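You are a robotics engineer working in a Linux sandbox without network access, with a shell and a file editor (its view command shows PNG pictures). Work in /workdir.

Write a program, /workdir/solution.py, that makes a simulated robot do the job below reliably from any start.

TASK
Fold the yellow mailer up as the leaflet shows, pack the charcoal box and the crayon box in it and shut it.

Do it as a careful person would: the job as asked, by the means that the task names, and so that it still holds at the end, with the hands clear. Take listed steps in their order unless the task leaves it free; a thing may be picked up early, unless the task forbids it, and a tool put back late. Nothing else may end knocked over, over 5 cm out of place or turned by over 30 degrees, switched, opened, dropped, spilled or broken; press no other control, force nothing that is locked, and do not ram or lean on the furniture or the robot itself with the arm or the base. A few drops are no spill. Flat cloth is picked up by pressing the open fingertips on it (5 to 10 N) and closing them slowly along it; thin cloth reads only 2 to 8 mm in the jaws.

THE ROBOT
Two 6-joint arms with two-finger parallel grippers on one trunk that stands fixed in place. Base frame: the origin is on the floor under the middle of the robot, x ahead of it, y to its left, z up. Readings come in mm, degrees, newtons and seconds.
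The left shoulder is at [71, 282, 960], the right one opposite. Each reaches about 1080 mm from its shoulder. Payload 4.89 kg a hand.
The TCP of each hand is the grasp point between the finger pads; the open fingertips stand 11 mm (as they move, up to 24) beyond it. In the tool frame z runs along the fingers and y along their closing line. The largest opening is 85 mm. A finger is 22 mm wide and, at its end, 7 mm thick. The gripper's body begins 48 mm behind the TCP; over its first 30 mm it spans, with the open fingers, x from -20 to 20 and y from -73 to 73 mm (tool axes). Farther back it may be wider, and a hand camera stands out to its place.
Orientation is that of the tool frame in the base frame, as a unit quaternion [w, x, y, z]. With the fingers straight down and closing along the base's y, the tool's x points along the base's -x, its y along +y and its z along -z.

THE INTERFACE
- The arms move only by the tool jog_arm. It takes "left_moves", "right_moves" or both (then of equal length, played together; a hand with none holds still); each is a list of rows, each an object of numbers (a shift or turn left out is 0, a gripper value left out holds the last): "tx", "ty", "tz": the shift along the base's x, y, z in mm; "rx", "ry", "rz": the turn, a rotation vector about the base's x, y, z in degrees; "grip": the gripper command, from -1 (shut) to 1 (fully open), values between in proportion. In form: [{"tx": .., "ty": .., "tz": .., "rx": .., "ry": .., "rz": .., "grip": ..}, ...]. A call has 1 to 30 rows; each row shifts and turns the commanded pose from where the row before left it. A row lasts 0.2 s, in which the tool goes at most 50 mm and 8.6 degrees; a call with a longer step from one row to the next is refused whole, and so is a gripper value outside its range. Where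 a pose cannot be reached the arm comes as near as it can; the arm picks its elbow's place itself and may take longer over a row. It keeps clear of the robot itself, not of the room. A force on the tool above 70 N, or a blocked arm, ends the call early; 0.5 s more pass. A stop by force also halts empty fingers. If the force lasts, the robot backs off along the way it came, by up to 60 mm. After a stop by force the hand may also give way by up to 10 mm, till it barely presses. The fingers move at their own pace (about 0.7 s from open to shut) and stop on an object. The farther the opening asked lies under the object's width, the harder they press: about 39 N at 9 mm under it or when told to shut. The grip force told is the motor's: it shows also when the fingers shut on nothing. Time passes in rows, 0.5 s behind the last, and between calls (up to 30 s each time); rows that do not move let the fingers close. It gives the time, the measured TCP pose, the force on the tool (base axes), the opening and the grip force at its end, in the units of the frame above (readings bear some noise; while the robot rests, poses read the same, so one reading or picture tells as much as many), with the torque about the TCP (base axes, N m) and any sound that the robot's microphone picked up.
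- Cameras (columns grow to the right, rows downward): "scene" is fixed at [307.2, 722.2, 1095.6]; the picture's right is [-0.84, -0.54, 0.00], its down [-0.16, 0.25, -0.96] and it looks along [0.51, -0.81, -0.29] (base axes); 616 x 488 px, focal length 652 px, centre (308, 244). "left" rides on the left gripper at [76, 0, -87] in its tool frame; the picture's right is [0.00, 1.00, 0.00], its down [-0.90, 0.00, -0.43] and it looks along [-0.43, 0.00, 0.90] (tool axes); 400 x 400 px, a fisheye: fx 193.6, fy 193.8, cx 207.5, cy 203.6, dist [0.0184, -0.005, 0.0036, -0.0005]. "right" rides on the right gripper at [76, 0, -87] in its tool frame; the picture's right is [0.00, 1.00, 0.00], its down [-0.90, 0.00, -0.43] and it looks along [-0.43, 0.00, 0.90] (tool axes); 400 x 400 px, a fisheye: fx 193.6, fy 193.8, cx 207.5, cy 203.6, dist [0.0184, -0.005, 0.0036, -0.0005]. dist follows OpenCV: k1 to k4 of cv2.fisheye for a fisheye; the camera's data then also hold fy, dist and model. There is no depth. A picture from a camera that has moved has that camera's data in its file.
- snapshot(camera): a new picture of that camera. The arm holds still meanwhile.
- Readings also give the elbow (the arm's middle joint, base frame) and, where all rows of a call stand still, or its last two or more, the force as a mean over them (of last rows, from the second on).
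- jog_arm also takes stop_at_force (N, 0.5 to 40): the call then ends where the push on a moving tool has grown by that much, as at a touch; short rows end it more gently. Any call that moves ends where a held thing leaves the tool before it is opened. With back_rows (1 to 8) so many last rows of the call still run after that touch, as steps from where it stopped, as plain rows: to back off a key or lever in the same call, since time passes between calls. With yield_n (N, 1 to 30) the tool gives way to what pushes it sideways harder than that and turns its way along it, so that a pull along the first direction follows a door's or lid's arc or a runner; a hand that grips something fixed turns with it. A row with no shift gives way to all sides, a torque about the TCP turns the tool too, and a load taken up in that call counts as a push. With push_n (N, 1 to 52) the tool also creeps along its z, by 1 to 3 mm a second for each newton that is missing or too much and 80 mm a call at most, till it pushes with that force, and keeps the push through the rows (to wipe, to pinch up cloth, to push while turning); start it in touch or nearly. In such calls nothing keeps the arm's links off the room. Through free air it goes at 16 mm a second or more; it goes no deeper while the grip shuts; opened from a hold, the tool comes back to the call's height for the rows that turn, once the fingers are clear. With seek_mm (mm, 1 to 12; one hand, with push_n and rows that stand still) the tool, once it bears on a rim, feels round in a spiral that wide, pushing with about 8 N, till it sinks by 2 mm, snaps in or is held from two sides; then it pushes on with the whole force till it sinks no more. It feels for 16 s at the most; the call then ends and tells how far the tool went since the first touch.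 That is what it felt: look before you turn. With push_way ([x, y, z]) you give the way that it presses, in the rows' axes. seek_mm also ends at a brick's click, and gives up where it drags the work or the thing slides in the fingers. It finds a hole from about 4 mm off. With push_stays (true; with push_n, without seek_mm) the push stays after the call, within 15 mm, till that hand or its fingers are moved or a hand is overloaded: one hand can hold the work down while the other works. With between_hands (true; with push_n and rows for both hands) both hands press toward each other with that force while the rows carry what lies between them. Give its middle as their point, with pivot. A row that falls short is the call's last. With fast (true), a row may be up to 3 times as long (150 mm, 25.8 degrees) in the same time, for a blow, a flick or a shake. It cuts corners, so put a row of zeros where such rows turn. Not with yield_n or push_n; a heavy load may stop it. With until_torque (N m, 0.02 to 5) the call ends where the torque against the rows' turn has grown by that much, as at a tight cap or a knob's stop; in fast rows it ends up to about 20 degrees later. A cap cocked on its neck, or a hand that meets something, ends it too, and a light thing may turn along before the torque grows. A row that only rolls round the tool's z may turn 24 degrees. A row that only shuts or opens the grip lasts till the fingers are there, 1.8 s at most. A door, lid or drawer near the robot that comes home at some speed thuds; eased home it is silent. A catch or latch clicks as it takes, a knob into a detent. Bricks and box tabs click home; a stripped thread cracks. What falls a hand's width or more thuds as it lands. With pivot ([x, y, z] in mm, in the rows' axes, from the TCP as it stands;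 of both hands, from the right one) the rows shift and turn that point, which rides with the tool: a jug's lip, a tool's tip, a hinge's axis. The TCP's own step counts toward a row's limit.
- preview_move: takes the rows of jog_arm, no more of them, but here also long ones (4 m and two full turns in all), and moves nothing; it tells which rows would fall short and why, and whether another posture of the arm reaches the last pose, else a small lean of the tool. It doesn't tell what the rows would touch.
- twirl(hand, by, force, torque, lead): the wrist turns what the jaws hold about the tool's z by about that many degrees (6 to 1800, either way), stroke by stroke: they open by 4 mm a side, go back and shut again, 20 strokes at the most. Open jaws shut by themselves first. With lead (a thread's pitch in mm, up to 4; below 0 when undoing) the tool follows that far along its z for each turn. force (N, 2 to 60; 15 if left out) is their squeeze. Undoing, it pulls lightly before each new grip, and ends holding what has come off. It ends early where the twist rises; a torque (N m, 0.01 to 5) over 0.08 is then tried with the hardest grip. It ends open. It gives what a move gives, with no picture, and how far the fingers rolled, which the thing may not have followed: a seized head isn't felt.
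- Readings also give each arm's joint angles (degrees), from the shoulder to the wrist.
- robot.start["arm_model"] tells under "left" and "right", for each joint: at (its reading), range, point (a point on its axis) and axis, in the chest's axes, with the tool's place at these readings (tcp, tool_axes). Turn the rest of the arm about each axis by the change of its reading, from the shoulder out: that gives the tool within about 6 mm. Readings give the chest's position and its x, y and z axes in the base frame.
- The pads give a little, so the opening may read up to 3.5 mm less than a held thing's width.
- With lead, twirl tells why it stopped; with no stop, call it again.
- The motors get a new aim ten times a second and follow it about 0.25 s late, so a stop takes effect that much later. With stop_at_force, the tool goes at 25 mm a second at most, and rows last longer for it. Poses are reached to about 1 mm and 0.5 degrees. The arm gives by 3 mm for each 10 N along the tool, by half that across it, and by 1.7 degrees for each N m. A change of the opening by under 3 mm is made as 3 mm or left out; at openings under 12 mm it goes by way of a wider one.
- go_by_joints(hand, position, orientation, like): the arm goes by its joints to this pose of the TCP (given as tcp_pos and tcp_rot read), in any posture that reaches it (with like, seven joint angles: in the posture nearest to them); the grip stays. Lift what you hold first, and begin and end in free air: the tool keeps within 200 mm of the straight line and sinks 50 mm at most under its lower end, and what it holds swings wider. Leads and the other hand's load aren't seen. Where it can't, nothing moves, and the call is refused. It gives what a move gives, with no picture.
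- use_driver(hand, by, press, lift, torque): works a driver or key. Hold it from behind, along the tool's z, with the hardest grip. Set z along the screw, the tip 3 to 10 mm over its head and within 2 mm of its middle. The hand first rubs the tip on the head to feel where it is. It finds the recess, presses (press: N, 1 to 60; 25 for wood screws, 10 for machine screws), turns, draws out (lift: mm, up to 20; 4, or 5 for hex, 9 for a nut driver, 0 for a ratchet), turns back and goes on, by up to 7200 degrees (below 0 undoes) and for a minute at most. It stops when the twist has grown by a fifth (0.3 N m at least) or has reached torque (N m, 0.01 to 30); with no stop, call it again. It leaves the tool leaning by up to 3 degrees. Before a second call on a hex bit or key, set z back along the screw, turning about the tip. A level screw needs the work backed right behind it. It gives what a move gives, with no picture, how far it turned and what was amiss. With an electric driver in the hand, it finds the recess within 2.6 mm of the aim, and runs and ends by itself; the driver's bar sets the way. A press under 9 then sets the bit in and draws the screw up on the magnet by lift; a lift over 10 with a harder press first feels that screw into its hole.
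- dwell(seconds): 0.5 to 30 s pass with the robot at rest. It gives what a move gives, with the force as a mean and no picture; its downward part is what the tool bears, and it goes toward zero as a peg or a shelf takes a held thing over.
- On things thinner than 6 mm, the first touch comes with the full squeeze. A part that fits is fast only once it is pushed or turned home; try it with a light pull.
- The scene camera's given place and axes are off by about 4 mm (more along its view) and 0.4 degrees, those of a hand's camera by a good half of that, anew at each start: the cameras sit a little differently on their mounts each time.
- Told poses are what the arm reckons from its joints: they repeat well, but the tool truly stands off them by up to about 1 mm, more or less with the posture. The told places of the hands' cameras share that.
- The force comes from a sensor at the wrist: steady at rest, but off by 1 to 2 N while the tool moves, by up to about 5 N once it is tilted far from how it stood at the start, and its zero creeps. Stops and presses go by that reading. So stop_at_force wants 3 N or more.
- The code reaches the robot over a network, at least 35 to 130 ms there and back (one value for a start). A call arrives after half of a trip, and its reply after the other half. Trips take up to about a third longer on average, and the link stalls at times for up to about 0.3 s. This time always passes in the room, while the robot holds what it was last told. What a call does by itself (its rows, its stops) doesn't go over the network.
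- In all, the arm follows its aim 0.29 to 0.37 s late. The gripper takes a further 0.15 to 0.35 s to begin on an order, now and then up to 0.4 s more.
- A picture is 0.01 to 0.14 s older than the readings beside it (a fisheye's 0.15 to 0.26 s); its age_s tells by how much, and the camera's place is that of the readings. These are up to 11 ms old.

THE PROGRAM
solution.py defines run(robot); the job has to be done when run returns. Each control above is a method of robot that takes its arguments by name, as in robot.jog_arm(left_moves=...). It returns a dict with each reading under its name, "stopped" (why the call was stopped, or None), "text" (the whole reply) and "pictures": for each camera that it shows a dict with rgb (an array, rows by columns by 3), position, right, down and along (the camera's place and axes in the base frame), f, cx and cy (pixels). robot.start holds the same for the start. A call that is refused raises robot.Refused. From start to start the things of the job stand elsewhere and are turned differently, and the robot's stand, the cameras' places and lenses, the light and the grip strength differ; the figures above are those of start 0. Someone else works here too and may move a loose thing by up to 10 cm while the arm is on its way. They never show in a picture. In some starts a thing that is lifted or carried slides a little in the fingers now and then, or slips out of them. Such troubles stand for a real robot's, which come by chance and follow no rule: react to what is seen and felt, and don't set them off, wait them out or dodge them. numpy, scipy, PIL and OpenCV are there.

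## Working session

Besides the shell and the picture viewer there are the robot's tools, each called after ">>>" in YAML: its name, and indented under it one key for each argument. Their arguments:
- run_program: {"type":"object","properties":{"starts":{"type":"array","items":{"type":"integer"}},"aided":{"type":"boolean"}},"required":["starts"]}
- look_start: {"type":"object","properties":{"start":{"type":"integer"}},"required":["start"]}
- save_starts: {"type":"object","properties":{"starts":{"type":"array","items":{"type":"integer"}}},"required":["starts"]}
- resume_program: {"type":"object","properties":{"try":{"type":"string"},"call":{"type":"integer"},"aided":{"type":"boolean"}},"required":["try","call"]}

Start 0 reads:
t: 0.0
left_tcp_pos: [661.9, 333.5, 1040.7]
left_tcp_rot: [0.0, 0.0, 1.0, 0.0]
left_ft_force: [0.0, 0.0, 0.0]
left_torque: [0.0, 0.0, 0.0]
left_width: 85.3
left_finger_force: 0.1
left_joint angles: [-4.5, 15.2, 0.0, 87.7, 102.9, 90.0, -4.5]
left_elbow: [171.1, 422.2, 1370.1]
right_tcp_pos: [539.2, -263.2, 1063.1]
right_tcp_rot: [0.0, 0.0, 1.0, 0.0]
right_ft_force: [0.0, 0.0, 0.0]
right_torque: [0.0, 0.0, 0.0]
right_width: 85.3
right_finger_force: 0.0
right_joint angles: [2.7, 0.3, 0.0, 101.5, 101.8, 90.0, 2.7]
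right_elbow: [62.2, -413.0, 1384.7]
chest position: [-0.1, 0.1, 960.0]
chest axes: [[1.0, 0.0, 0.0], [0.0, 1.0, 0.0], [0.0, 0.0, 1.0]]
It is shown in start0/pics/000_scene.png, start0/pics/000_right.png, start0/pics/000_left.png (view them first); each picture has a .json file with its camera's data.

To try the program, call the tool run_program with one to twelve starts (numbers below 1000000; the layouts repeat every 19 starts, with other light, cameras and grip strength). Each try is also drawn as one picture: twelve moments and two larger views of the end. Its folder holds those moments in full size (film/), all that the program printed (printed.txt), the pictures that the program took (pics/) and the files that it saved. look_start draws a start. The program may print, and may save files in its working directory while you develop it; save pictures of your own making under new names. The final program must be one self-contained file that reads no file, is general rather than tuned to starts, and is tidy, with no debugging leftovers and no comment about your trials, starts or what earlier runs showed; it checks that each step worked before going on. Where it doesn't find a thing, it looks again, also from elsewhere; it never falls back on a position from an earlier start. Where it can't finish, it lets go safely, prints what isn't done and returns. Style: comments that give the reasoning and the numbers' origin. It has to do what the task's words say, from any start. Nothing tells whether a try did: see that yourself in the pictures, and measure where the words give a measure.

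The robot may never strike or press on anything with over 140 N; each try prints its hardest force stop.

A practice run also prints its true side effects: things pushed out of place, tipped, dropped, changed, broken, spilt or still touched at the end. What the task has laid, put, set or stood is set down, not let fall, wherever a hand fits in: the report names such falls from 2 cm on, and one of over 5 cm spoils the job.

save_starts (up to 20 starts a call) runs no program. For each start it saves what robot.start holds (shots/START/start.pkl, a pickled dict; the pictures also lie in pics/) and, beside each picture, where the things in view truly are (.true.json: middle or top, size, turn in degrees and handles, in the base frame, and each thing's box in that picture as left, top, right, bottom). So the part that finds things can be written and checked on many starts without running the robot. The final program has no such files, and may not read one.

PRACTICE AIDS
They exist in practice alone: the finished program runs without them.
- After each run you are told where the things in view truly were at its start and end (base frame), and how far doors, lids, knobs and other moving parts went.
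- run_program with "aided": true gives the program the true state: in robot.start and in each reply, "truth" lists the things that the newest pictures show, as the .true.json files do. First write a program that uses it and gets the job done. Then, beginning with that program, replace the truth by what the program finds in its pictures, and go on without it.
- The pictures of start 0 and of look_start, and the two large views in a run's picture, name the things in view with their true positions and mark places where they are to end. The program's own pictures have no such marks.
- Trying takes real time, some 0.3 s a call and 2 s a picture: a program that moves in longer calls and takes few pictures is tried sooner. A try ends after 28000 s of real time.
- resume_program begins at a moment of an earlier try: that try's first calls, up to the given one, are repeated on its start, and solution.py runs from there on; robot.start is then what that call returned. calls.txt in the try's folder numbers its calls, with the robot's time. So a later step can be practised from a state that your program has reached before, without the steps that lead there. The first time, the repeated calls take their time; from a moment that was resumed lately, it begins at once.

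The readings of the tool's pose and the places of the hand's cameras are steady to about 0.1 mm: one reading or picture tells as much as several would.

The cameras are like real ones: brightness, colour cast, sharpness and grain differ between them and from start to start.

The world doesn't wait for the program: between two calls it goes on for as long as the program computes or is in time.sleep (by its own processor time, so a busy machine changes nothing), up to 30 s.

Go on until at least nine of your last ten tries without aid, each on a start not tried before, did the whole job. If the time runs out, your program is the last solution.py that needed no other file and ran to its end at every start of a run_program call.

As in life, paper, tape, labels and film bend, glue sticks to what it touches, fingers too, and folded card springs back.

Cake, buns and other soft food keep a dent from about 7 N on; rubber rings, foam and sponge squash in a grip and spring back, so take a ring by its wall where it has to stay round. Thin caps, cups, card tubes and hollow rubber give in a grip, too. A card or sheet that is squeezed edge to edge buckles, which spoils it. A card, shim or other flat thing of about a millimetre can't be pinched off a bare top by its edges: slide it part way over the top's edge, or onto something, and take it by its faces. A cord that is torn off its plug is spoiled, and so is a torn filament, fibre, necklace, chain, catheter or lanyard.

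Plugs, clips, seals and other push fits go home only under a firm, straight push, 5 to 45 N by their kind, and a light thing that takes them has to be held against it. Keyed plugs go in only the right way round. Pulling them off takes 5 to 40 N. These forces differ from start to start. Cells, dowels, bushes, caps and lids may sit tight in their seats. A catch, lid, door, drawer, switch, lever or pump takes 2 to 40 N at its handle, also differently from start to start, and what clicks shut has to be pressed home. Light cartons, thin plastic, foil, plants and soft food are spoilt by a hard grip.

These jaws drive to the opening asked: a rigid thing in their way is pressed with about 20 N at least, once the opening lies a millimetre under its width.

```bash
cd /workdir; ls -laR . | head -50; cat start0/pics/*.json; nproc; free -g; python3 -V; pip list 2>/dev/null
```

```text
.:
total 16
drwxr-xr-x  4 agent agent 4096 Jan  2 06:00 .
drwxr-xr-x 22 root  root  4096 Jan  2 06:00 ..
drwxr-xr-x  2 agent agent 4096 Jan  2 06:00 pics
drwxr-xr-x  3 agent agent 4096 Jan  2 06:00 start0

./pics:
total 8
drwxr-xr-x 2 agent agent 4096 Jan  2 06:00 .
drwxr-xr-x 4 agent agent 4096 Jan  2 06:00 ..

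./start0:
total 12
drwxr-xr-x 3 agent agent 4096 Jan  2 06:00 .
drwxr-xr-x 4 agent agent 4096 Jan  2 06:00 ..
drwxr-xr-x 2 agent agent 4096 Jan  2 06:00 pics

./start0/pics:
total 936
drwxr-xr-x 2 agent agent   4096 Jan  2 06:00 .
drwxr-xr-x 3 agent agent   4096 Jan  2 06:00 ..
-rw-r--r-- 1 agent agent    268 Jan  1  1970 000_left.json
-rw-r--r-- 1 agent agent 218793 Jan  1  1970 000_left.png
-rw-r--r-- 1 agent agent    268 Jan  1  1970 000_right.json
-rw-r--r-- 1 agent agent 251471 Jan  1  1970 000_right.png
-rw-r--r-- 1 agent agent    195 Jan  1  1970 000_scene.json
-rw-r--r-- 1 agent agent 460973 Jan  1  1970 000_scene.png
{"position": [586.8, 332.6, 1127.7], "right": [0.0004, 1.0, -0.0003], "down": [0.903, -0.0003, 0.4297], "along": [0.4297, -0.0005, -0.903], "f": 193.6, "cx": 207.5, "cy": 203.6, "fy": 193.8, "dist": [0.0184, -0.005, 0.0036, -0.0005], "model": "fisheye", "age_s": 0.21}{"position": [463.8, -262.7, 1150.1], "right": [0.0003, 1.0, -0.0005], "down": [0.9029, -0.0001, 0.43], "along": [0.43, -0.0006, -0.9029], "f": 193.6, "cx": 207.5, "cy": 203.6, "fy": 193.8, "dist": [0.0184, -0.005, 0.0036, -0.0005], "model": "fisheye", "age_s": 0.183}{"position": [307.2, 722.2, 1095.6], "right": [-0.8441, -0.5361, 0.0], "down": [-0.1558, 0.2453, -0.9568], "along": [0.513, -0.8077, -0.2906], "f": 652.0, "cx": 308.0, "cy": 244.0, "age_s": 0.09}2
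               total        used        free      shared  buff/cache   available
Mem:               3           0           3           0           0           3
Swap:              0           0           0
Python 3.13.15
```

View /workdir/start0/pics/000_scene.png

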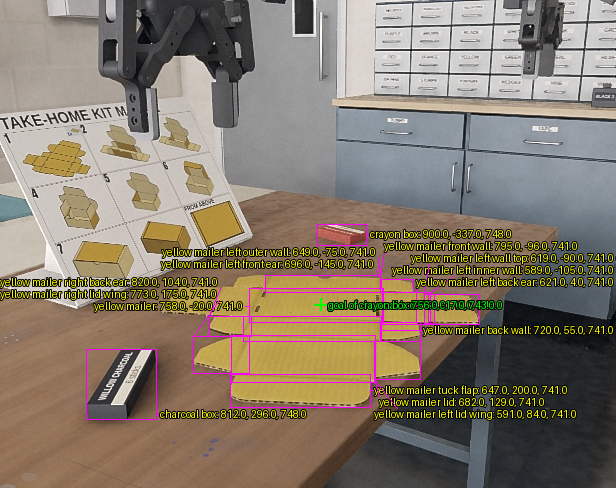

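View /workdir/start0/pics/000_right.png

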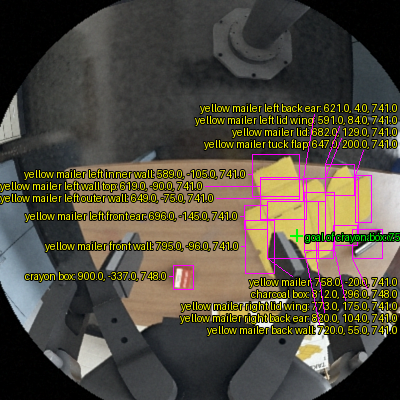

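View /workdir/start0/pics/000_left.png

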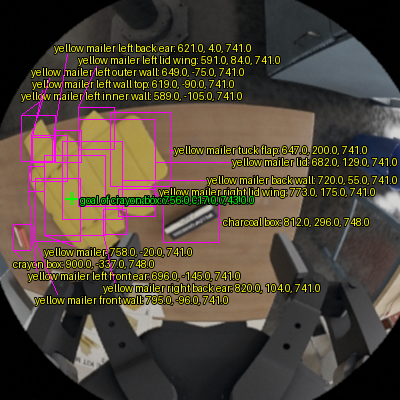

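>>> save_starts:
  starts: [0,1,2,3,4,5,6,7,8,9,10,11,12,13,14,15,16,17,18]

```text
shots/0: start.pkl, pics/000_scene.true.json, pics/000_right.true.json, pics/000_left.true.json
shots/1: start.pkl, pics/000_scene.true.json, pics/000_right.true.json, pics/000_left.true.json
shots/2: start.pkl, pics/000_scene.true.json, pics/000_right.true.json, pics/000_left.true.json
shots/3: start.pkl, pics/000_scene.true.json, pics/000_right.true.json, pics/000_left.true.json
shots/4: start.pkl, pics/000_scene.true.json, pics/000_right.true.json, pics/000_left.true.json
shots/5: start.pkl, pics/000_scene.true.json, pics/000_right.true.json, pics/000_left.true.json
shots/6: start.pkl, pics/000_scene.true.json, pics/000_right.true.json, pics/000_left.true.json
shots/7: start.pkl, pics/000_scene.true.json, pics/000_right.true.json, pics/000_left.true.json
shots/8: start.pkl, pics/000_scene.true.json, pics/000_right.true.json, pics/000_left.true.json
shots/9: start.pkl, pics/000_scene.true.json, pics/000_right.true.json, pics/000_left.true.json
shots/10: start.pkl, pics/000_scene.true.json, pics/000_right.true.json, pics/000_left.true.json
shots/11: start.pkl, pics/000_scene.true.json, pics/000_right.true.json, pics/000_left.true.json
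shots/12: start.pkl, pics/000_scene.true.json, pics/000_right.true.json, pics/000_left.true.json
shots/13: start.pkl, pics/000_scene.true.json, pics/000_right.true.json, pics/000_left.true.json
shots/14: start.pkl, pics/000_scene.true.json, pics/000_right.true.json, pics/000_left.true.json
shots/15: start.pkl, pics/000_scene.true.json, pics/000_right.true.json, pics/000_left.true.json
shots/16: start.pkl, pics/000_scene.true.json, pics/000_right.true.json, pics/000_left.true.json
shots/17: start.pkl, pics/000_scene.true.json, pics/000_right.true.json, pics/000_left.true.json
shots/18: start.pkl, pics/000_scene.true.json, pics/000_right.true.json, pics/000_left.true.json
```

```bash
cd /workdir; ls -R shots/0; cat shots/0/pics/000_scene.true.json; echo; python3 -c "
import pickle
s=pickle.load(open('shots/0/start.pkl','rb'))
for k,v in s.items():
    if k=='pictures':
        for c,p in v.items(): print(c,{a:(b if a!='rgb' else b.shape) for a,b in p.items()})
    else: print(k,v)
"; python3 -c "import numpy,scipy,cv2,PIL;print(numpy.__version__,scipy.__version__,cv2.__version__,PIL.__version__)"; python3 -c "import matplotlib"; python3 -c "import mujoco"
```

```text
shots/0:
pics
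start.pkl

shots/0/pics:
000_left.json
000_left.png
000_left.true.json
000_right.json
000_right.png
000_right.true.json
000_scene.json
000_scene.png
000_scene.true.json
{"time_s": 0.0, "things": [{"name": "yellow mailer", "centre": [758.0, -20.0, 741.0], "size": [181.0, 108.0, 3.0], "yaw": 27.0, "tilt": 0, "foot_top_z": [740.0, 743.0], "box": [249, 288, 383, 322]}, {"name": "charcoal box", "centre": [812.0, 296.0, 748.0], "size": [125.0, 40.0, 17.0], "yaw": -58.0, "tilt": 0, "foot_top_z": [740.0, 757.0], "box": [86, 349, 156, 419]}, {"name": "yellow mailer inside", "top": [756.0, -17.0, 743.0], "size": [137.0, 81.0], "yaw": 27.0}, {"name": "crayon box", "centre": [900.0, -337.0, 748.0], "size": [85.0, 48.0, 17.0], "yaw": -11.0, "tilt": 0, "foot_top_z": [740.0, 757.0], "box": [317, 224, 366, 245]}, {"name": "yellow mailer tuck flap", "centre": [647.0, 200.0, 741.0], "handles": [[638.0, 217.0, 741.0]], "moves": "turns", "axis": [0.89, 0.45, 0.0], "pivot": [659.0, 176.0, 741.0], "now": -0.0, "shut_open": [90.0, 0.0], "box": [230, 374, 370, 407]}, {"name": "yellow mailer right lid wing", "centre": [773.0, 175.0, 741.0], "handles": [[788.0, 195.0, 741.0]], "moves": "turns", "axis": [0.45, -0.89, 0.0], "pivot": [754.0, 163.0, 741.0], "now": 0.0, "shut_open": [90.0, 0.0], "box": [193, 336, 249, 373]}, {"name": "yellow mailer left inner wall", "centre": [589.0, -105.0, 741.0], "handles": [[569.0, -115.0, 741.0]], "moves": "turns", "axis": [-0.45, 0.89, 0.0], "pivot": [616.0, -92.0, 741.0], "now": 0.0, "shut_open": [90.0, 0.0], "box": [428, 294, 479, 324]}, {"name": "yellow mailer lid", "centre": [682.0, 129.0, 741.0], "moves": "turns", "axis": [0.89, 0.45, 0.0], "pivot": [706.0, 82.0, 741.0], "now": -0.0, "shut_open": [90.0, 0.0], "box": [231, 335, 375, 382]}, {"name": "yellow mailer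 left wall top", "centre": [619.0, -90.0, 741.0], "moves": "turns", "axis": [-0.45, 0.89, 0.0], "pivot": [622.0, -89.0, 741.0], "now": -0.0, "shut_open": [90.0, 0.0], "box": [424, 294, 434, 323]}, {"name": "yellow mailer left front ear", "centre": [696.0, -145.0, 741.0], "handles": [[678.0, -149.0, 741.0]], "moves": "turns", "axis": [-0.45, 0.89, 0.0], "pivot": [718.0, -136.0, 741.0], "now": -0.0, "shut_open": [90.0, 0.0], "box": [380, 279, 413, 292]}, {"name": "yellow mailer left outer wall", "centre": [649.0, -75.0, 741.0], "moves": "turns", "axis": [-0.45, 0.89, 0.0], "pivot": [676.0, -61.0, 741.0], "now": -0.0, "shut_open": [90.0, 0.0], "box": [382, 292, 430, 324]}, {"name": "yellow mailer left lid wing", "centre": [591.0, 84.0, 741.0], "handles": [[567.0, 84.0, 741.0]], "moves": "turns", "axis": [-0.45, 0.89, 0.0], "pivot": [612.0, 92.0, 741.0], "now": 0.0, "shut_open": [90.0, 0.0], "box": [374, 341, 420, 379]}, {"name": "yellow mailer right back ear", "centre": [820.0, 104.0, 741.0], "handles": [[838.0, 109.0, 741.0]], "moves": "turns", "axis": [0.45, -0.89, 0.0], "pivot": [797.0, 95.0, 741.0], "now": 0.0, "shut_open": [90.0, 0.0], "box": [209, 316, 251, 336]}, {"name": "yellow mailer back wall", "centre": [720.0, 55.0, 741.0], "moves": "turns", "axis": [0.89, 0.45, 0.0], "pivot": [733.0, 28.0, 741.0], "now": -0.0, "shut_open": [90.0, 0.0], "box": [243, 316, 381, 341]}, {"name": "yellow mailer left back ear", "centre": [621.0, 4.0, 741.0], "handles": [[606.0, -8.0, 741.0]], "moves": "turns", "axis": [-0.45, 0.89, 0.0], "pivot": [641.0, 16.0, 741.0], "now": 0.0, "shut_open": [90.0, 0.0], "box": [380, 322, 420, 341]}, {"name": "yellow mailer front wall", "centre": [795.0, -96.0, 741.0], "moves": "turns", "axis": [-0.89, -0.45, 0.0], "pivot": [782.0, -69.0, 741.0], "now":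 0.0, "shut_open": [90.0, 0.0], "box": [265, 275, 380, 292]}]}
stopped None
text t: 0.0
left_tcp_pos: [661.9, 333.5, 1040.7]
left_tcp_rot: [0.0, 0.0, 1.0, 0.0]
left_ft_force: [0.0, 0.0, 0.0]
left_torque: [0.0, 0.0, 0.0]
left_width: 85.3
left_finger_force: 0.1
left_joint angles: [-4.5, 15.2, 0.0, 87.7, 102.9, 90.0, -4.5]
left_elbow: [171.1, 422.2, 1370.1]
right_tcp_pos: [539.2, -263.2, 1063.1]
right_tcp_rot: [0.0, 0.0, 1.0, 0.0]
right_ft_force: [0.0, 0.0, 0.0]
right_torque: [0.0, 0.0, 0.0]
right_width: 85.3
right_finger_force: 0.0
right_joint angles: [2.7, 0.3, 0.0, 101.5, 101.8, 90.0, 2.7]
right_elbow: [62.2, -413.0, 1384.7]
chest position: [-0.1, 0.1, 960.0]
chest axes: [[1.0, 0.0, 0.0], [0.0, 1.0, 0.0], [0.0, 0.0, 1.0]]
t 0.0
left_tcp_pos [661.9, 333.5, 1040.7]
left_tcp_rot [0.0, 0.0, 1.0, 0.0]
left_ft_force [0.0, 0.0, 0.0]
left_torque [0.0, 0.0, 0.0]
left_width 85.3
left_finger_force 0.1
left_joint angles [-4.5, 15.2, 0.0, 87.7, 102.9, 90.0, -4.5]
left_elbow [171.1, 422.2, 1370.1]
right_tcp_pos [539.2, -263.2, 1063.1]
right_tcp_rot [0.0, 0.0, 1.0, 0.0]
right_ft_force [0.0, 0.0, 0.0]
right_torque [0.0, 0.0, 0.0]
right_width 85.3
right_finger_force 0.0
right_joint angles [2.7, 0.3, 0.0, 101.5, 101.8, 90.0, 2.7]
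right_elbow [62.2, -413.0, 1384.7]
chest position [-0.1, 0.1, 960.0]
chest axes [[1.0, 0.0, 0.0], [0.0, 1.0, 0.0], [0.0, 0.0, 1.0]]
scene {'position': array([ 307.2,  722.2, 1095.6]), 'right': array([-0.8441, -0.5361,  0.    ]), 'down': array([-0.1558,  0.2453, -0.9568]), 'along': array([ 0.513 , -0.8077, -0.2906]), 'f': 652.0, 'cx': 308.0, 'cy': 244.0, 'age_s': 0.09, 'rgb': (488, 616, 3)}
right {'position': array([ 463.8, -262.7, 1150.1]), 'right': array([ 3.e-04,  1.e+00, -5.e-04]), 'down': array([ 9.029e-01, -1.000e-04,  4.300e-01]), 'along': array([ 4.300e-01, -6.000e-04, -9.029e-01]), 'f': 193.6, 'cx': 207.5, 'cy': 203.6, 'fy': 193.8, 'dist': array([ 0.0184, -0.005 ,  0.0036, -0.0005]), 'model': 'fisheye', 'age_s': 0.183, 'rgb': (400, 400, 3)}
left {'position': array([ 586.8,  332.6, 1127.7]), 'right': array([ 4.e-04,  1.e+00, -3.e-04]), 'down': array([ 9.030e-01, -3.000e-04,  4.297e-01]), 'along': array([ 4.297e-01, -5.000e-04, -9.030e-01]), 'f': 193.6, 'cx': 207.5, 'cy': 203.6, 'fy': 193.8, 'dist': array([ 0.0184, -0.005 ,  0.0036, -0.0005]), 'model': 'fisheye', 'age_s': 0.21, 'rgb': (400, 400, 3)}
arm_model {'left': {'at': [-4.54, 15.17, 0.0, 87.71, 102.88, 90.0, -4.54], 'range': [[-170.0, 170.0], [-95.0, 112.0], [0.0, 0.0], [2.0, 164.0], [-66.0, 273.0], [-170.0, 170.0], [-175.0, 175.0]], 'point': [[60.0, 420.0, 0.0], [70.9, 282.4, 0.0], [70.9, 282.4, 0.0], [171.4, 421.8, 410.2], [552.3, 452.1, 322.8], [562.4, 325.5, 322.8], [662.1, 333.4, 222.9]], 'axis': [[0.0, 0.0, -1.0], [-0.0792, 0.9969, 0.0], [0.0, 0.0, 0.0], [-0.0792, 0.9969, 0.0], [0.0792, -0.9969, 0.0], [0.9969, 0.0792, 0.0001], [-0.0001, 0.0, 1.0]], 'slides': [False, False, False, False, False, False, False], 'tcp': [662.1, 333.4, 80.8], 'tool_axes': [[-1.0, 0.0, -0.0001], [0.0, 1.0, 0.0], [0.0001, 0.0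, -1.0]]}, 'right': {'at': [2.73, 0.28, 0.0, 101.48, 101.79, 90.01, 2.71], 'range': [[-170.0, 170.0], [-95.0, 112.0], [0.0, 0.0], [2.0, 164.0], [-66.0, 273.0], [-170.0, 170.0], [-175.0, 175.0]], 'point': [[60.0, -420.0, 0.0], [53.4, -282.2, 0.0], [53.4, -282.2, 0.0], [61.8, -412.9, 425.0], [445.1, -394.6, 345.1], [439.0, -267.8, 345.1], [539.0, -263.0, 245.1]], 'axis': [[0.0, 0.0, 1.0], [-0.0476, 0.9989, 0.0], [0.0, 0.0, 0.0], [-0.0476, 0.9989, 0.0], [0.0476, -0.9989, 0.0], [-0.9989, -0.0476, -0.0004], [0.0004, -0.0002, -1.0]], 'slides': [False, False, False, False, False, False, False], 'tcp': [539.0, -263.1, 103.1], 'tool_axes': [[-1.0, -0.0004, -0.0004], [-0.0004, 1.0, -0.0002], [0.0004, -0.0002, -1.0]]}}
2.3.5 1.16.1 4.12.0 12.3.0Traceback (most recent call last):
  File "<string>", line 1, in <module>
    import matplotlib
ModuleNotFoundError: No module named 'matplotlib'
```

```bash
cd /workdir; mkdir -p v; python3 -c "
from PIL import Image
ims=[Image.open(f'shots/{i}/pics/000_scene.png').convert('RGB') for i in range(19)]
for k in range(0,19,6):
    W=Image.new('RGB',(616*3,488*2))
    for j,im in enumerate(ims[k:k+6]): W.paste(im,((j%3)*616,(j//3)*488))
    W.save(f'v/sc{k}.png')
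ims[0].crop((0,80,280,320)).resize((1400,1200),Image.LANCZOS).save('v/leaf0.png')
"
```

```text
(no output)
```

View /workdir/v/sc0.png

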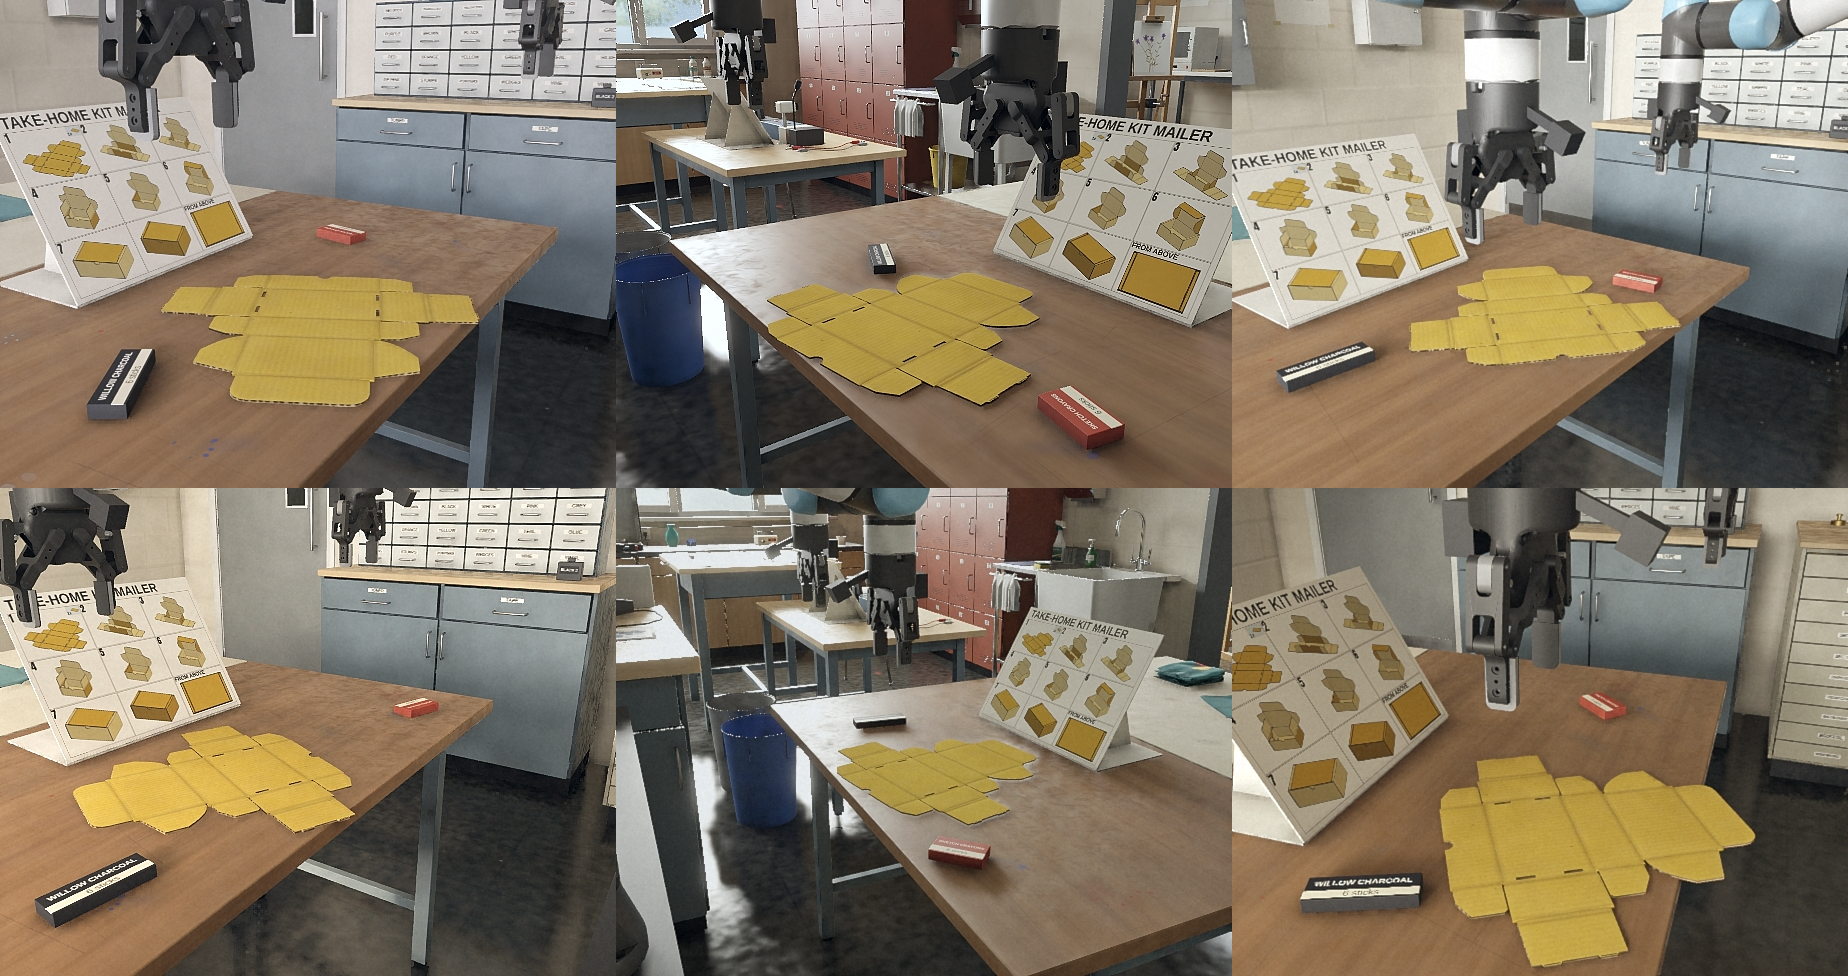

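View /workdir/v/leaf0.png

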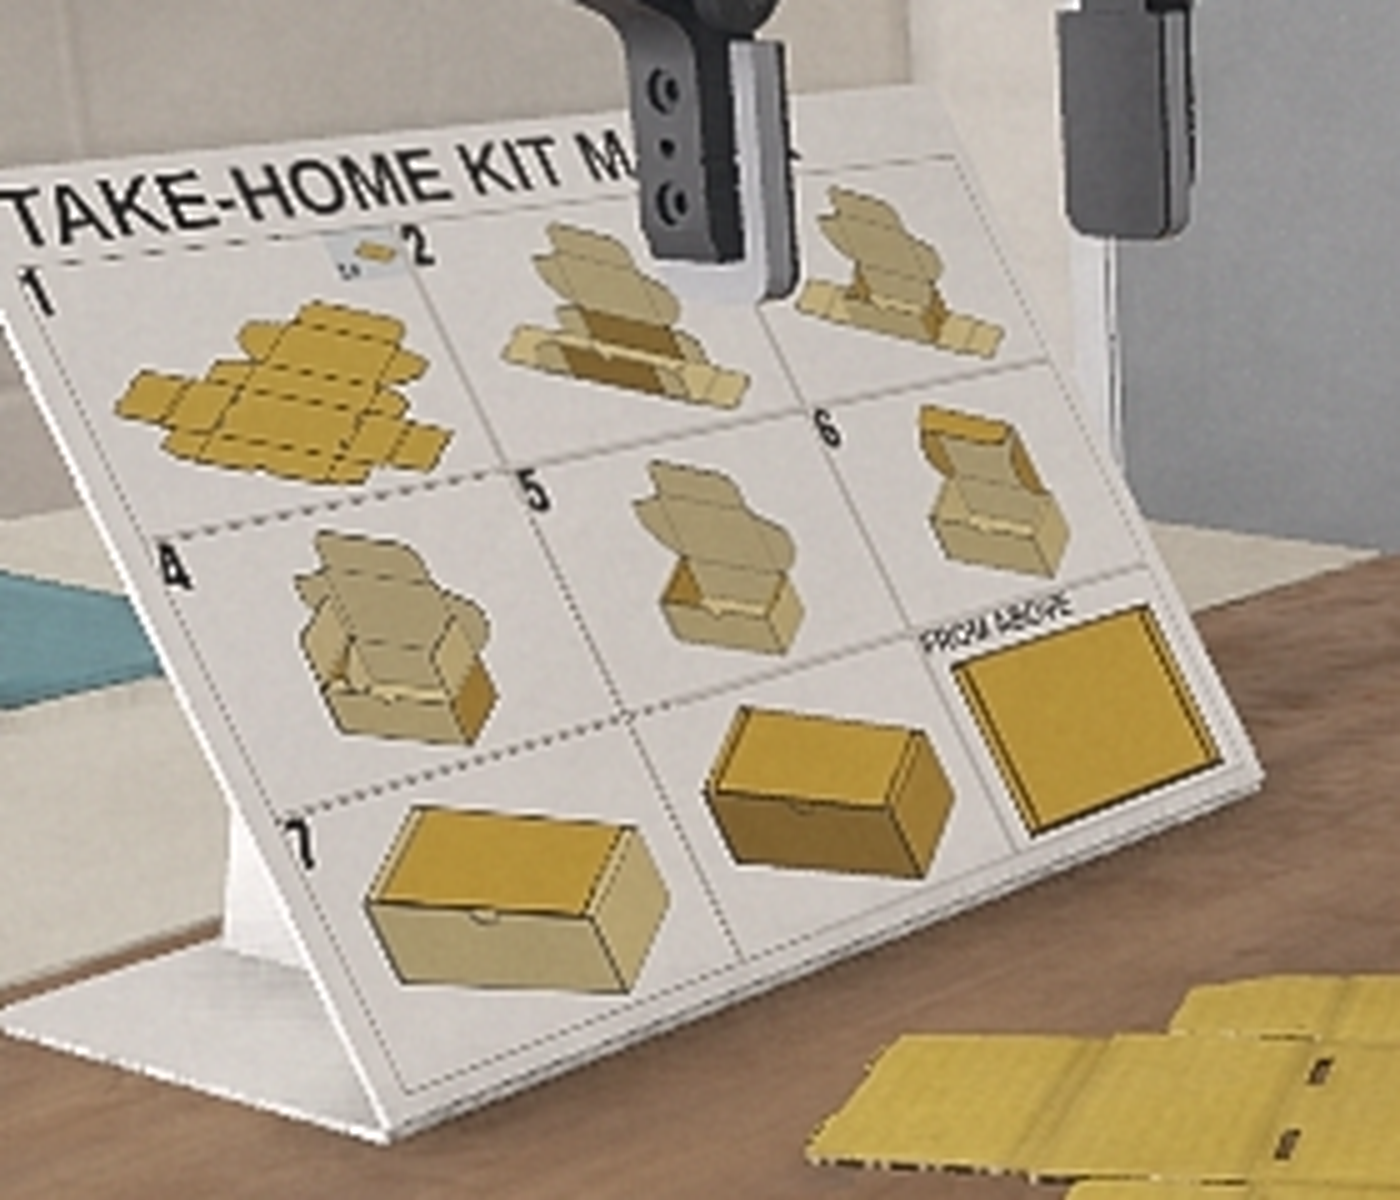

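```bash
cd /workdir; python3 -c "
import json
for i in range(19):
    T={}
    for c in ['scene','left','right']:
        for t in json.load(open(f'shots/{i}/pics/000_{c}.true.json'))['things']: T[t['name']]=t
    print(i, *[(n,T[n].get('centre',T[n].get('top')),T[n]['size'],T[n]['yaw']) for n in ['yellow mailer','charcoal box','crayon box'] if n in T], [n for n in T if 'mailer' not in n and 'box' not in n])
"
```

```text
0 ('yellow mailer', [758.0, -20.0, 741.0], [181.0, 108.0, 3.0], 27.0) ('charcoal box', [812.0, 296.0, 748.0], [125.0, 40.0, 17.0], -58.0) ('crayon box', [900.0, -337.0, 748.0], [85.0, 48.0, 17.0], -11.0) []
1 ('yellow mailer', [630.0, 72.0, 741.0], [181.0, 108.0, 3.0], -80.0) ('charcoal box', [792.0, 329.0, 748.0], [125.0, 40.0, 17.0], 64.0) ('crayon box', [685.0, -235.0, 748.0], [85.0, 48.0, 17.0], 79.0) []
2 ('yellow mailer', [717.0, -40.0, 741.0], [181.0, 108.0, 3.0], -128.0) ('charcoal box', [861.0, 270.0, 748.0], [125.0, 40.0, 17.0], -97.0) ('crayon box', [693.0, -296.0, 748.0], [85.0, 48.0, 17.0], -172.0) []
3 ('yellow mailer', [711.0, 14.0, 741.0], [181.0, 108.0, 3.0], -26.0) ('charcoal box', [639.0, 381.0, 748.0], [125.0, 40.0, 17.0], -98.0) ('crayon box', [620.0, -418.0, 748.0], [85.0, 48.0, 17.0], 72.0) []
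4 ('yellow mailer', [650.0, -6.0, 741.0], [181.0, 108.0, 3.0], -79.0) ('charcoal box', [714.0, 335.0, 748.0], [125.0, 40.0, 17.0], -7.0) ('crayon box', [582.0, -315.0, 748.0], [85.0, 48.0, 17.0], -47.0) []
5 ('yellow mailer', [698.0, 84.0, 741.0], [181.0, 108.0, 3.0], 121.0) ('charcoal box', [834.0, 260.0, 748.0], [125.0, 40.0, 17.0], -156.0) ('crayon box', [720.0, -353.0, 748.0], [85.0, 48.0, 17.0], 138.0) []
6 ('yellow mailer', [707.0, 52.0, 741.0], [181.0, 108.0, 3.0], -61.0) ('charcoal box', [688.0, 355.0, 748.0], [125.0, 40.0, 17.0], -108.0) ('crayon box', [789.0, -286.0, 748.0], [85.0, 48.0, 17.0], 171.0) []
7 ('yellow mailer', [631.0, 43.0, 741.0], [181.0, 108.0, 3.0], -92.0) ('charcoal box', [793.0, 324.0, 748.0], [125.0, 40.0, 17.0], -100.0) ('crayon box', [793.0, -208.0, 748.0], [85.0, 48.0, 17.0], 114.0) []
8 ('yellow mailer', [677.0, 42.0, 741.0], [181.0, 108.0, 3.0], -151.0) ('charcoal box', [763.0, 326.0, 748.0], [125.0, 40.0, 17.0], 3.0) ('crayon box', [736.0, -369.0, 748.0], [85.0, 48.0, 17.0], -155.0) []
9 ('yellow mailer', [691.0, 82.0, 741.0], [181.0, 108.0, 3.0], -127.0) ('charcoal box', [671.0, 371.0, 748.0], [125.0, 40.0, 17.0], -43.0) ('crayon box', [781.0, -293.0, 748.0], [85.0, 48.0, 17.0], 105.0) []
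10 ('yellow mailer', [772.0, -80.0, 741.0], [181.0, 108.0, 3.0], -11.0) ('charcoal box', [688.0, 325.0, 748.0], [125.0, 40.0, 17.0], 42.0) ('crayon box', [755.0, -303.0, 748.0], [85.0, 48.0, 17.0], 160.0) []
11 ('yellow mailer', [665.0, -51.0, 741.0], [181.0, 108.0, 3.0], -70.0) ('charcoal box', [684.0, 391.0, 748.0], [125.0, 40.0, 17.0], 33.0) ('crayon box', [652.0, -408.0, 748.0], [85.0, 48.0, 17.0], 57.0) []
12 ('yellow mailer', [634.0, 36.0, 741.0], [181.0, 108.0, 3.0], -97.0) ('charcoal box', [817.0, 216.0, 748.0], [125.0, 40.0, 17.0], -14.0) ('crayon box', [790.0, -199.0, 748.0], [85.0, 48.0, 17.0], 34.0) []
13 ('yellow mailer', [738.0, 66.0, 741.0], [181.0, 108.0, 3.0], -124.0) ('charcoal box', [653.0, 277.0, 748.0], [125.0, 40.0, 17.0], 35.0) ('crayon box', [652.0, -209.0, 748.0], [85.0, 48.0, 17.0], -75.0) []
14 ('yellow mailer', [696.0, 173.0, 741.0], [181.0, 108.0, 3.0], -81.0) ('charcoal box', [873.0, 408.0, 748.0], [125.0, 40.0, 17.0], 21.0) ('crayon box', [829.0, -46.0, 748.0], [85.0, 48.0, 17.0], 84.0) []
15 ('yellow mailer', [682.0, 83.0, 741.0], [181.0, 108.0, 3.0], -95.0) ('charcoal box', [848.0, 355.0, 748.0], [125.0, 40.0, 17.0], 118.0) ('crayon box', [667.0, -207.0, 748.0], [85.0, 48.0, 17.0], 8.0) []
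16 ('yellow mailer', [674.0, 23.0, 741.0], [181.0, 108.0, 3.0], -91.0) ('charcoal box', [793.0, 271.0, 748.0], [125.0, 40.0, 17.0], 59.0) ('crayon box', [806.0, -187.0, 748.0], [85.0, 48.0, 17.0], -43.0) []
17 ('yellow mailer', [760.0, 2.0, 741.0], [181.0, 108.0, 3.0], 64.0) ('charcoal box', [684.0, 341.0, 748.0], [125.0, 40.0, 17.0], 85.0) ('crayon box', [792.0, -284.0, 748.0], [85.0, 48.0, 17.0], -12.0) []
18 ('yellow mailer', [684.0, -36.0, 741.0], [181.0, 108.0, 3.0], -66.0) ('charcoal box', [699.0, 319.0, 748.0], [125.0, 40.0, 17.0], 85.0) ('crayon box', [868.0, -338.0, 748.0], [85.0, 48.0, 17.0], -64.0) []
```

View /workdir/v/sc6.png

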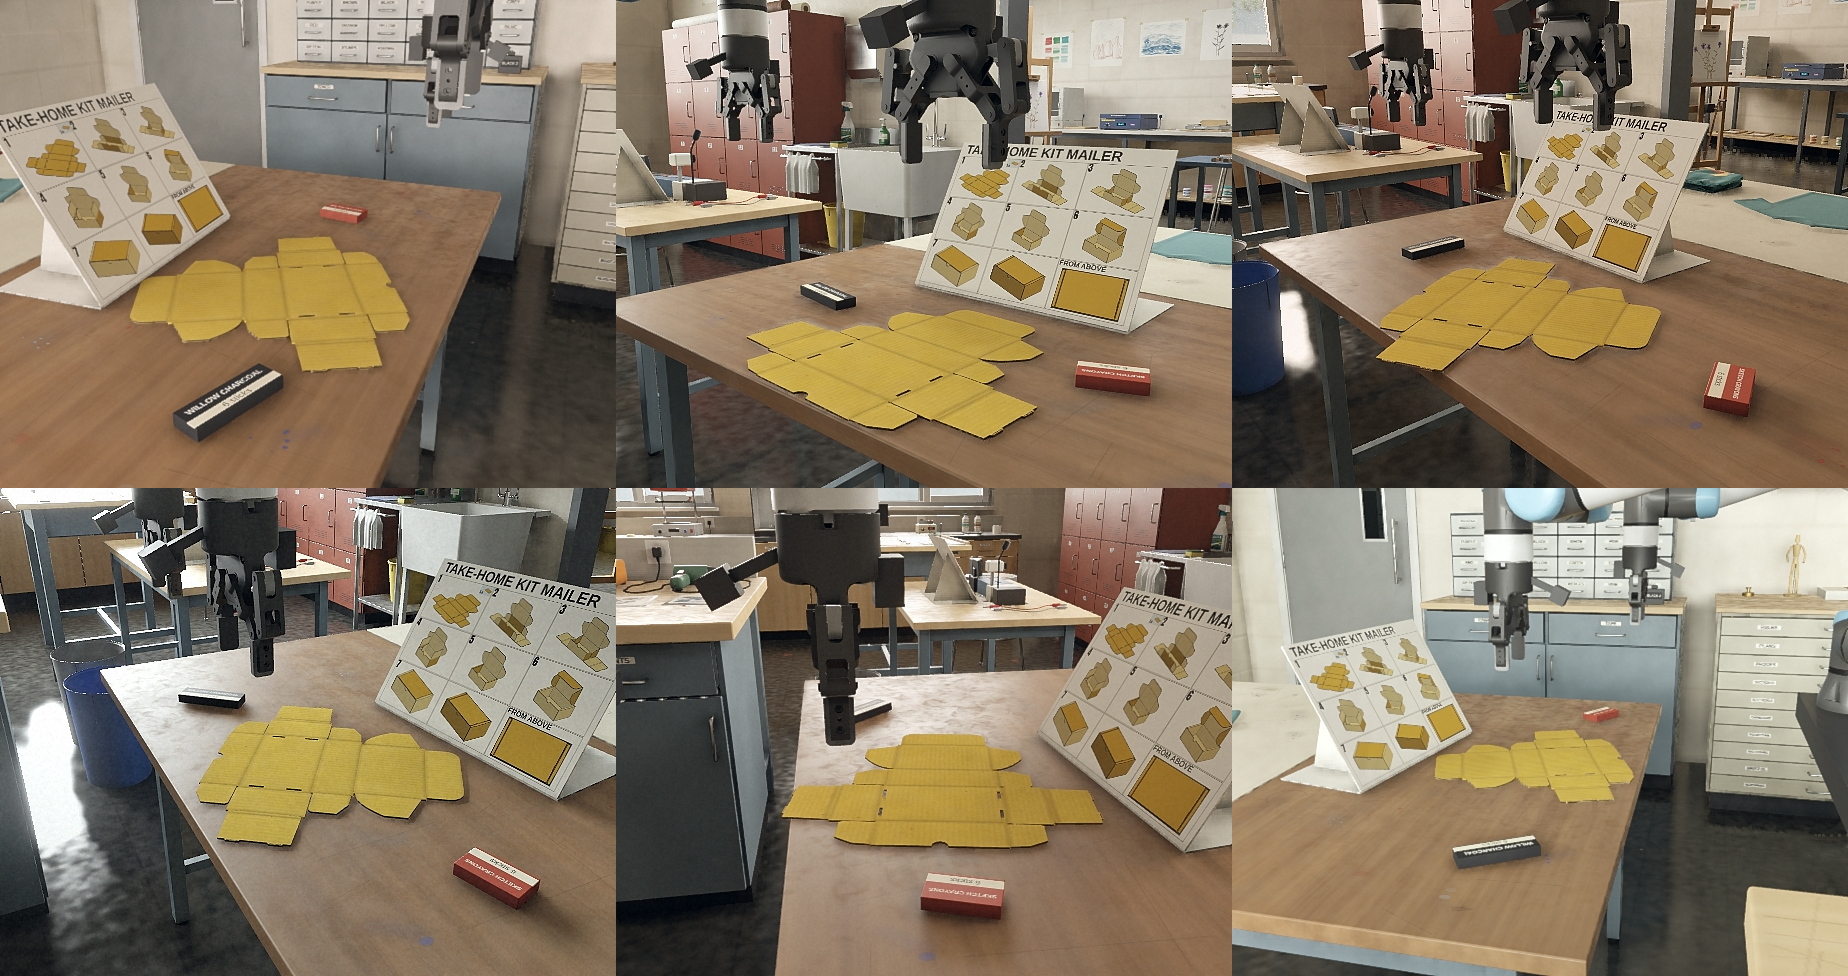

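View /workdir/v/sc12.png

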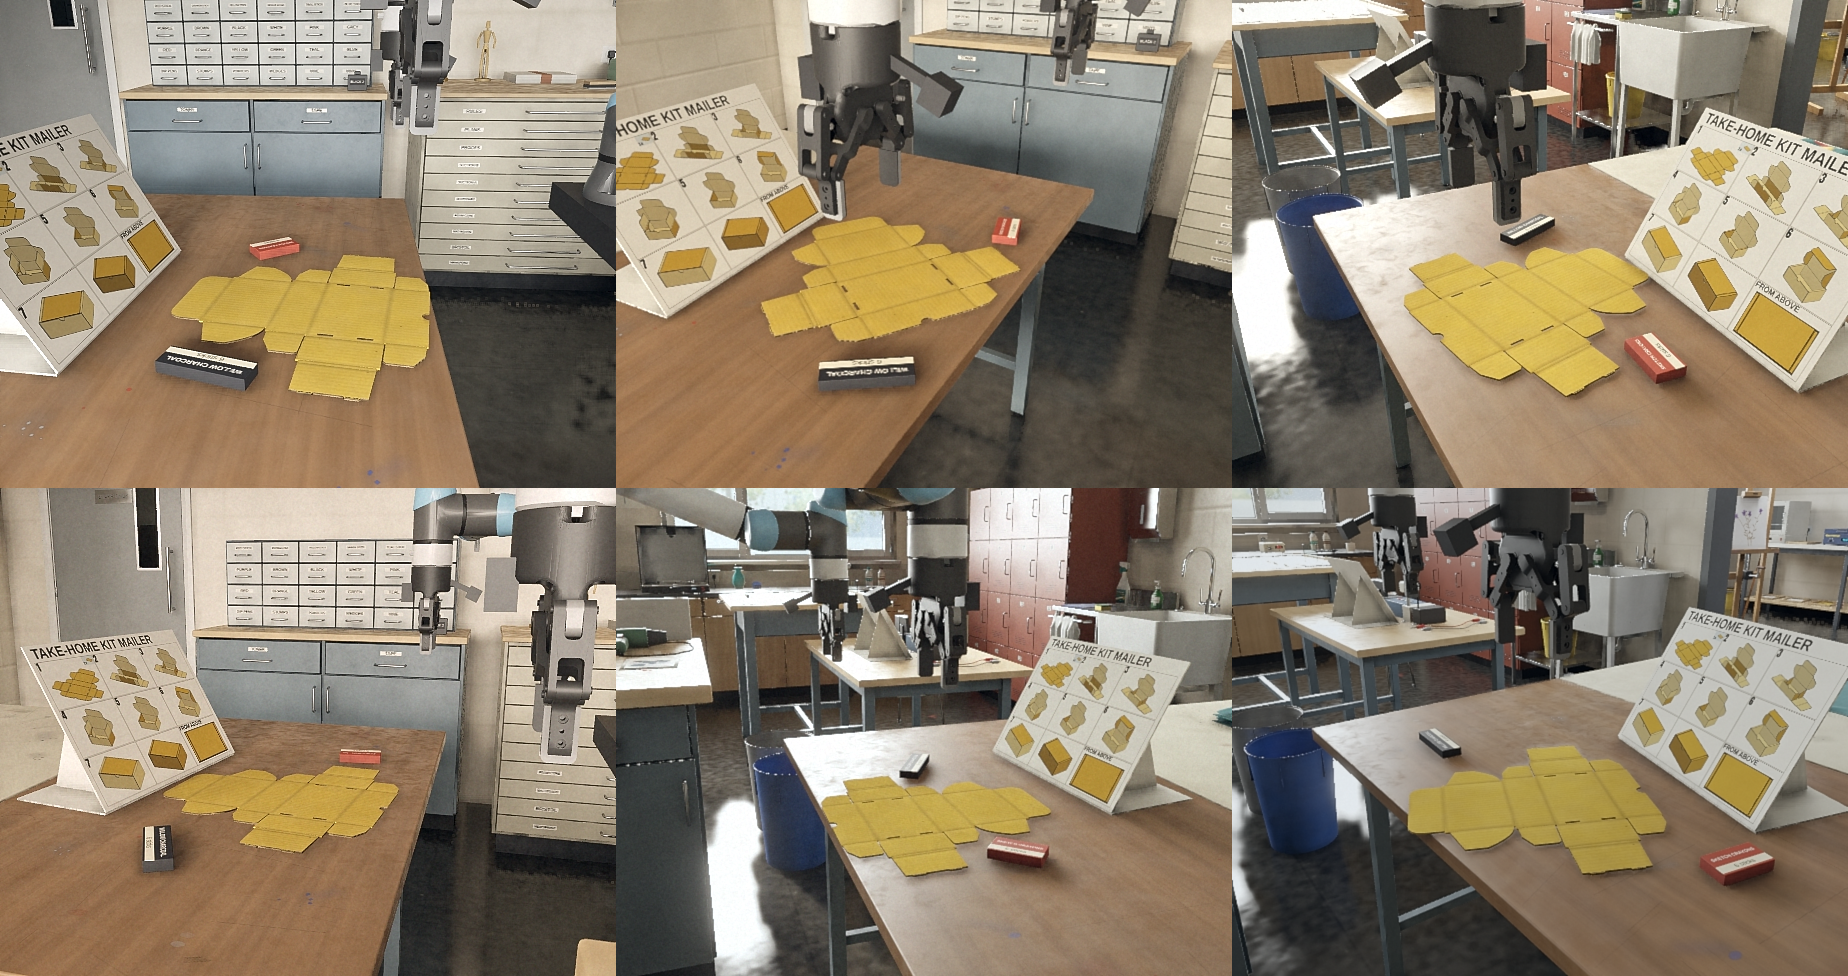

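```bash
mkdir -p /workdir/dev; cd /workdir; cat > dev/lib.py <<'E'
import numpy as np, cv2, pickle
from scipy.spatial.transform import Rotation as Rot
np.set_printoptions(precision=1, suppress=True, linewidth=200)
def unit(v):
    v=np.asarray(v,float); return v/np.linalg.norm(v)
def quat2R(q): return Rot.from_quat([q[1],q[2],q[3],q[0]]).as_matrix()
def R2quat(R):
    q=Rot.from_matrix(R).as_quat(); return [q[3],q[0],q[1],q[2]]
def rot(axis,deg): return Rot.from_rotvec(unit(axis)*np.radians(deg)).as_matrix()
def frame(z,x):
    z=unit(z); x=np.asarray(x,float); x=unit(x-z*(x@z)); return np.stack([x,np.cross(z,x),z],1)
class Bot:
    def __init__(s,robot):
        s.r=robot; s.last=robot.start; s.cmd={}; s.grip={}
        s.sync(); s.T={}; s.note(robot.start)
        for h in('left','right'): s.grip[h]=None
    def sync(s,hands=('left','right')):
        for h in hands: s.cmd[h]=(np.array(s.last[h+'_tcp_pos'],float),quat2R(s.last[h+'_tcp_rot']))
    def note(s,rep):
        tr=rep.get('truth')
        if tr:
            if isinstance(tr,dict): tr=tr.get('things',tr)
            for t in tr: s.T[t['name'].replace('yellow mailer ','')]=dict(t,t=rep.get('t'))
    def pos(s,h): return np.array(s.last[h+'_tcp_pos'],float)
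    def force(s,h): return np.array(s.last[h+'_ft_force'],float)
    def rows(s,paths,speed=40,turn=8):
        """paths: hand -> list of (p,R,grip or None), equal length"""
        cur={h:s.cmd[h] for h in paths}; out={h:[] for h in paths}
        n=len(next(iter(paths.values())))
        for i in range(n):
            k=1
            for h in paths:
                p,R,g=paths[h][i]
                k=max(k,int(np.ceil(np.linalg.norm(p-cur[h][0])/speed)),int(np.ceil(np.degrees(Rot.from_matrix(R@cur[h][1].T).magnitude())/turn)))
            for h in paths:
                p,R,g=paths[h][i]
                d=(np.asarray(p)-cur[h][0])/k; w=np.degrees(Rot.from_matrix(R@cur[h][1].T).as_rotvec())/k
                for j in range(k):
                    row=dict(tx=d[0],ty=d[1],tz=d[2],rx=w[0],ry=w[1],rz=w[2])
                    if g is not None: row['grip']=g
                    out[h].append({a:float(b) for a,b in row.items()})
                cur[h]=(np.array(p,float),R)
        return out,cur
    def go(s,paths,speed=40,turn=8,**kw):
        out,cur=s.rows(paths,speed,turn)
        n=len(next(iter(out.values())))
        for i in range(0,n,30):
            s.last=s.r.jog_arm(**{h+'_moves':out[h][i:i+30] for h in out},**kw); s.note(s.last)
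            if s.last['stopped']:
                print('STOP',s.last['stopped']); s.sync(list(paths)); return False
        s.cmd.update(cur); return True
    def snap(s,c):
        rep=s.r.snapshot(camera=c); s.note(rep); return rep
E
cat > dev/e1.py <<'E'
def run(robot):
    b=Bot(robot)
    print(type(robot.start['truth']), str(robot.start['truth'])[:300])
    m=b.T['yellow mailer']; c=np.array(m['centre'],float); a=np.radians(m['yaw'])
    U=np.array([np.cos(a),np.sin(a),0]); V=np.array([-np.sin(a),np.cos(a),0]); Z=np.array([0,0,1.])
    Rd=frame([0,0,-1],[-1,0,0])
    b.go({'right':[(np.array([550,-400,1060.]),Rd,None)]})
    print(b.last['text']); print(b.last.keys(), b.last['pictures'].keys())
    Rc=rot([0,1,0],25.5)@Rd
    for u,v,h in[(0,60,260),(-130,0,150),(130,0,150),(0,-60,150),(-80,170,150),(80,170,150),(0,220,150)]:
        cam=c+U*u+V*v+Z*h
        b.go({'left':[(cam-Rc@np.array([76,0,-87.]),Rc,None)]})
        print(b.pos('left'),b.cmd['left'][0])
        rep=b.snap('left')
    print(rep['text'])
    b.go({'left':[(np.array([880,43,960.]),rot([0,1,0],-20)@Rd,None)]}); b.snap('left'); b.snap('scene')
E
cat > mk.sh <<'E'
#!/bin/sh
cat "$@" > /workdir/solution.py
E
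chmod +x mk.sh; ./mk.sh dev/lib.py dev/e1.py
```

```text
(no output)
```

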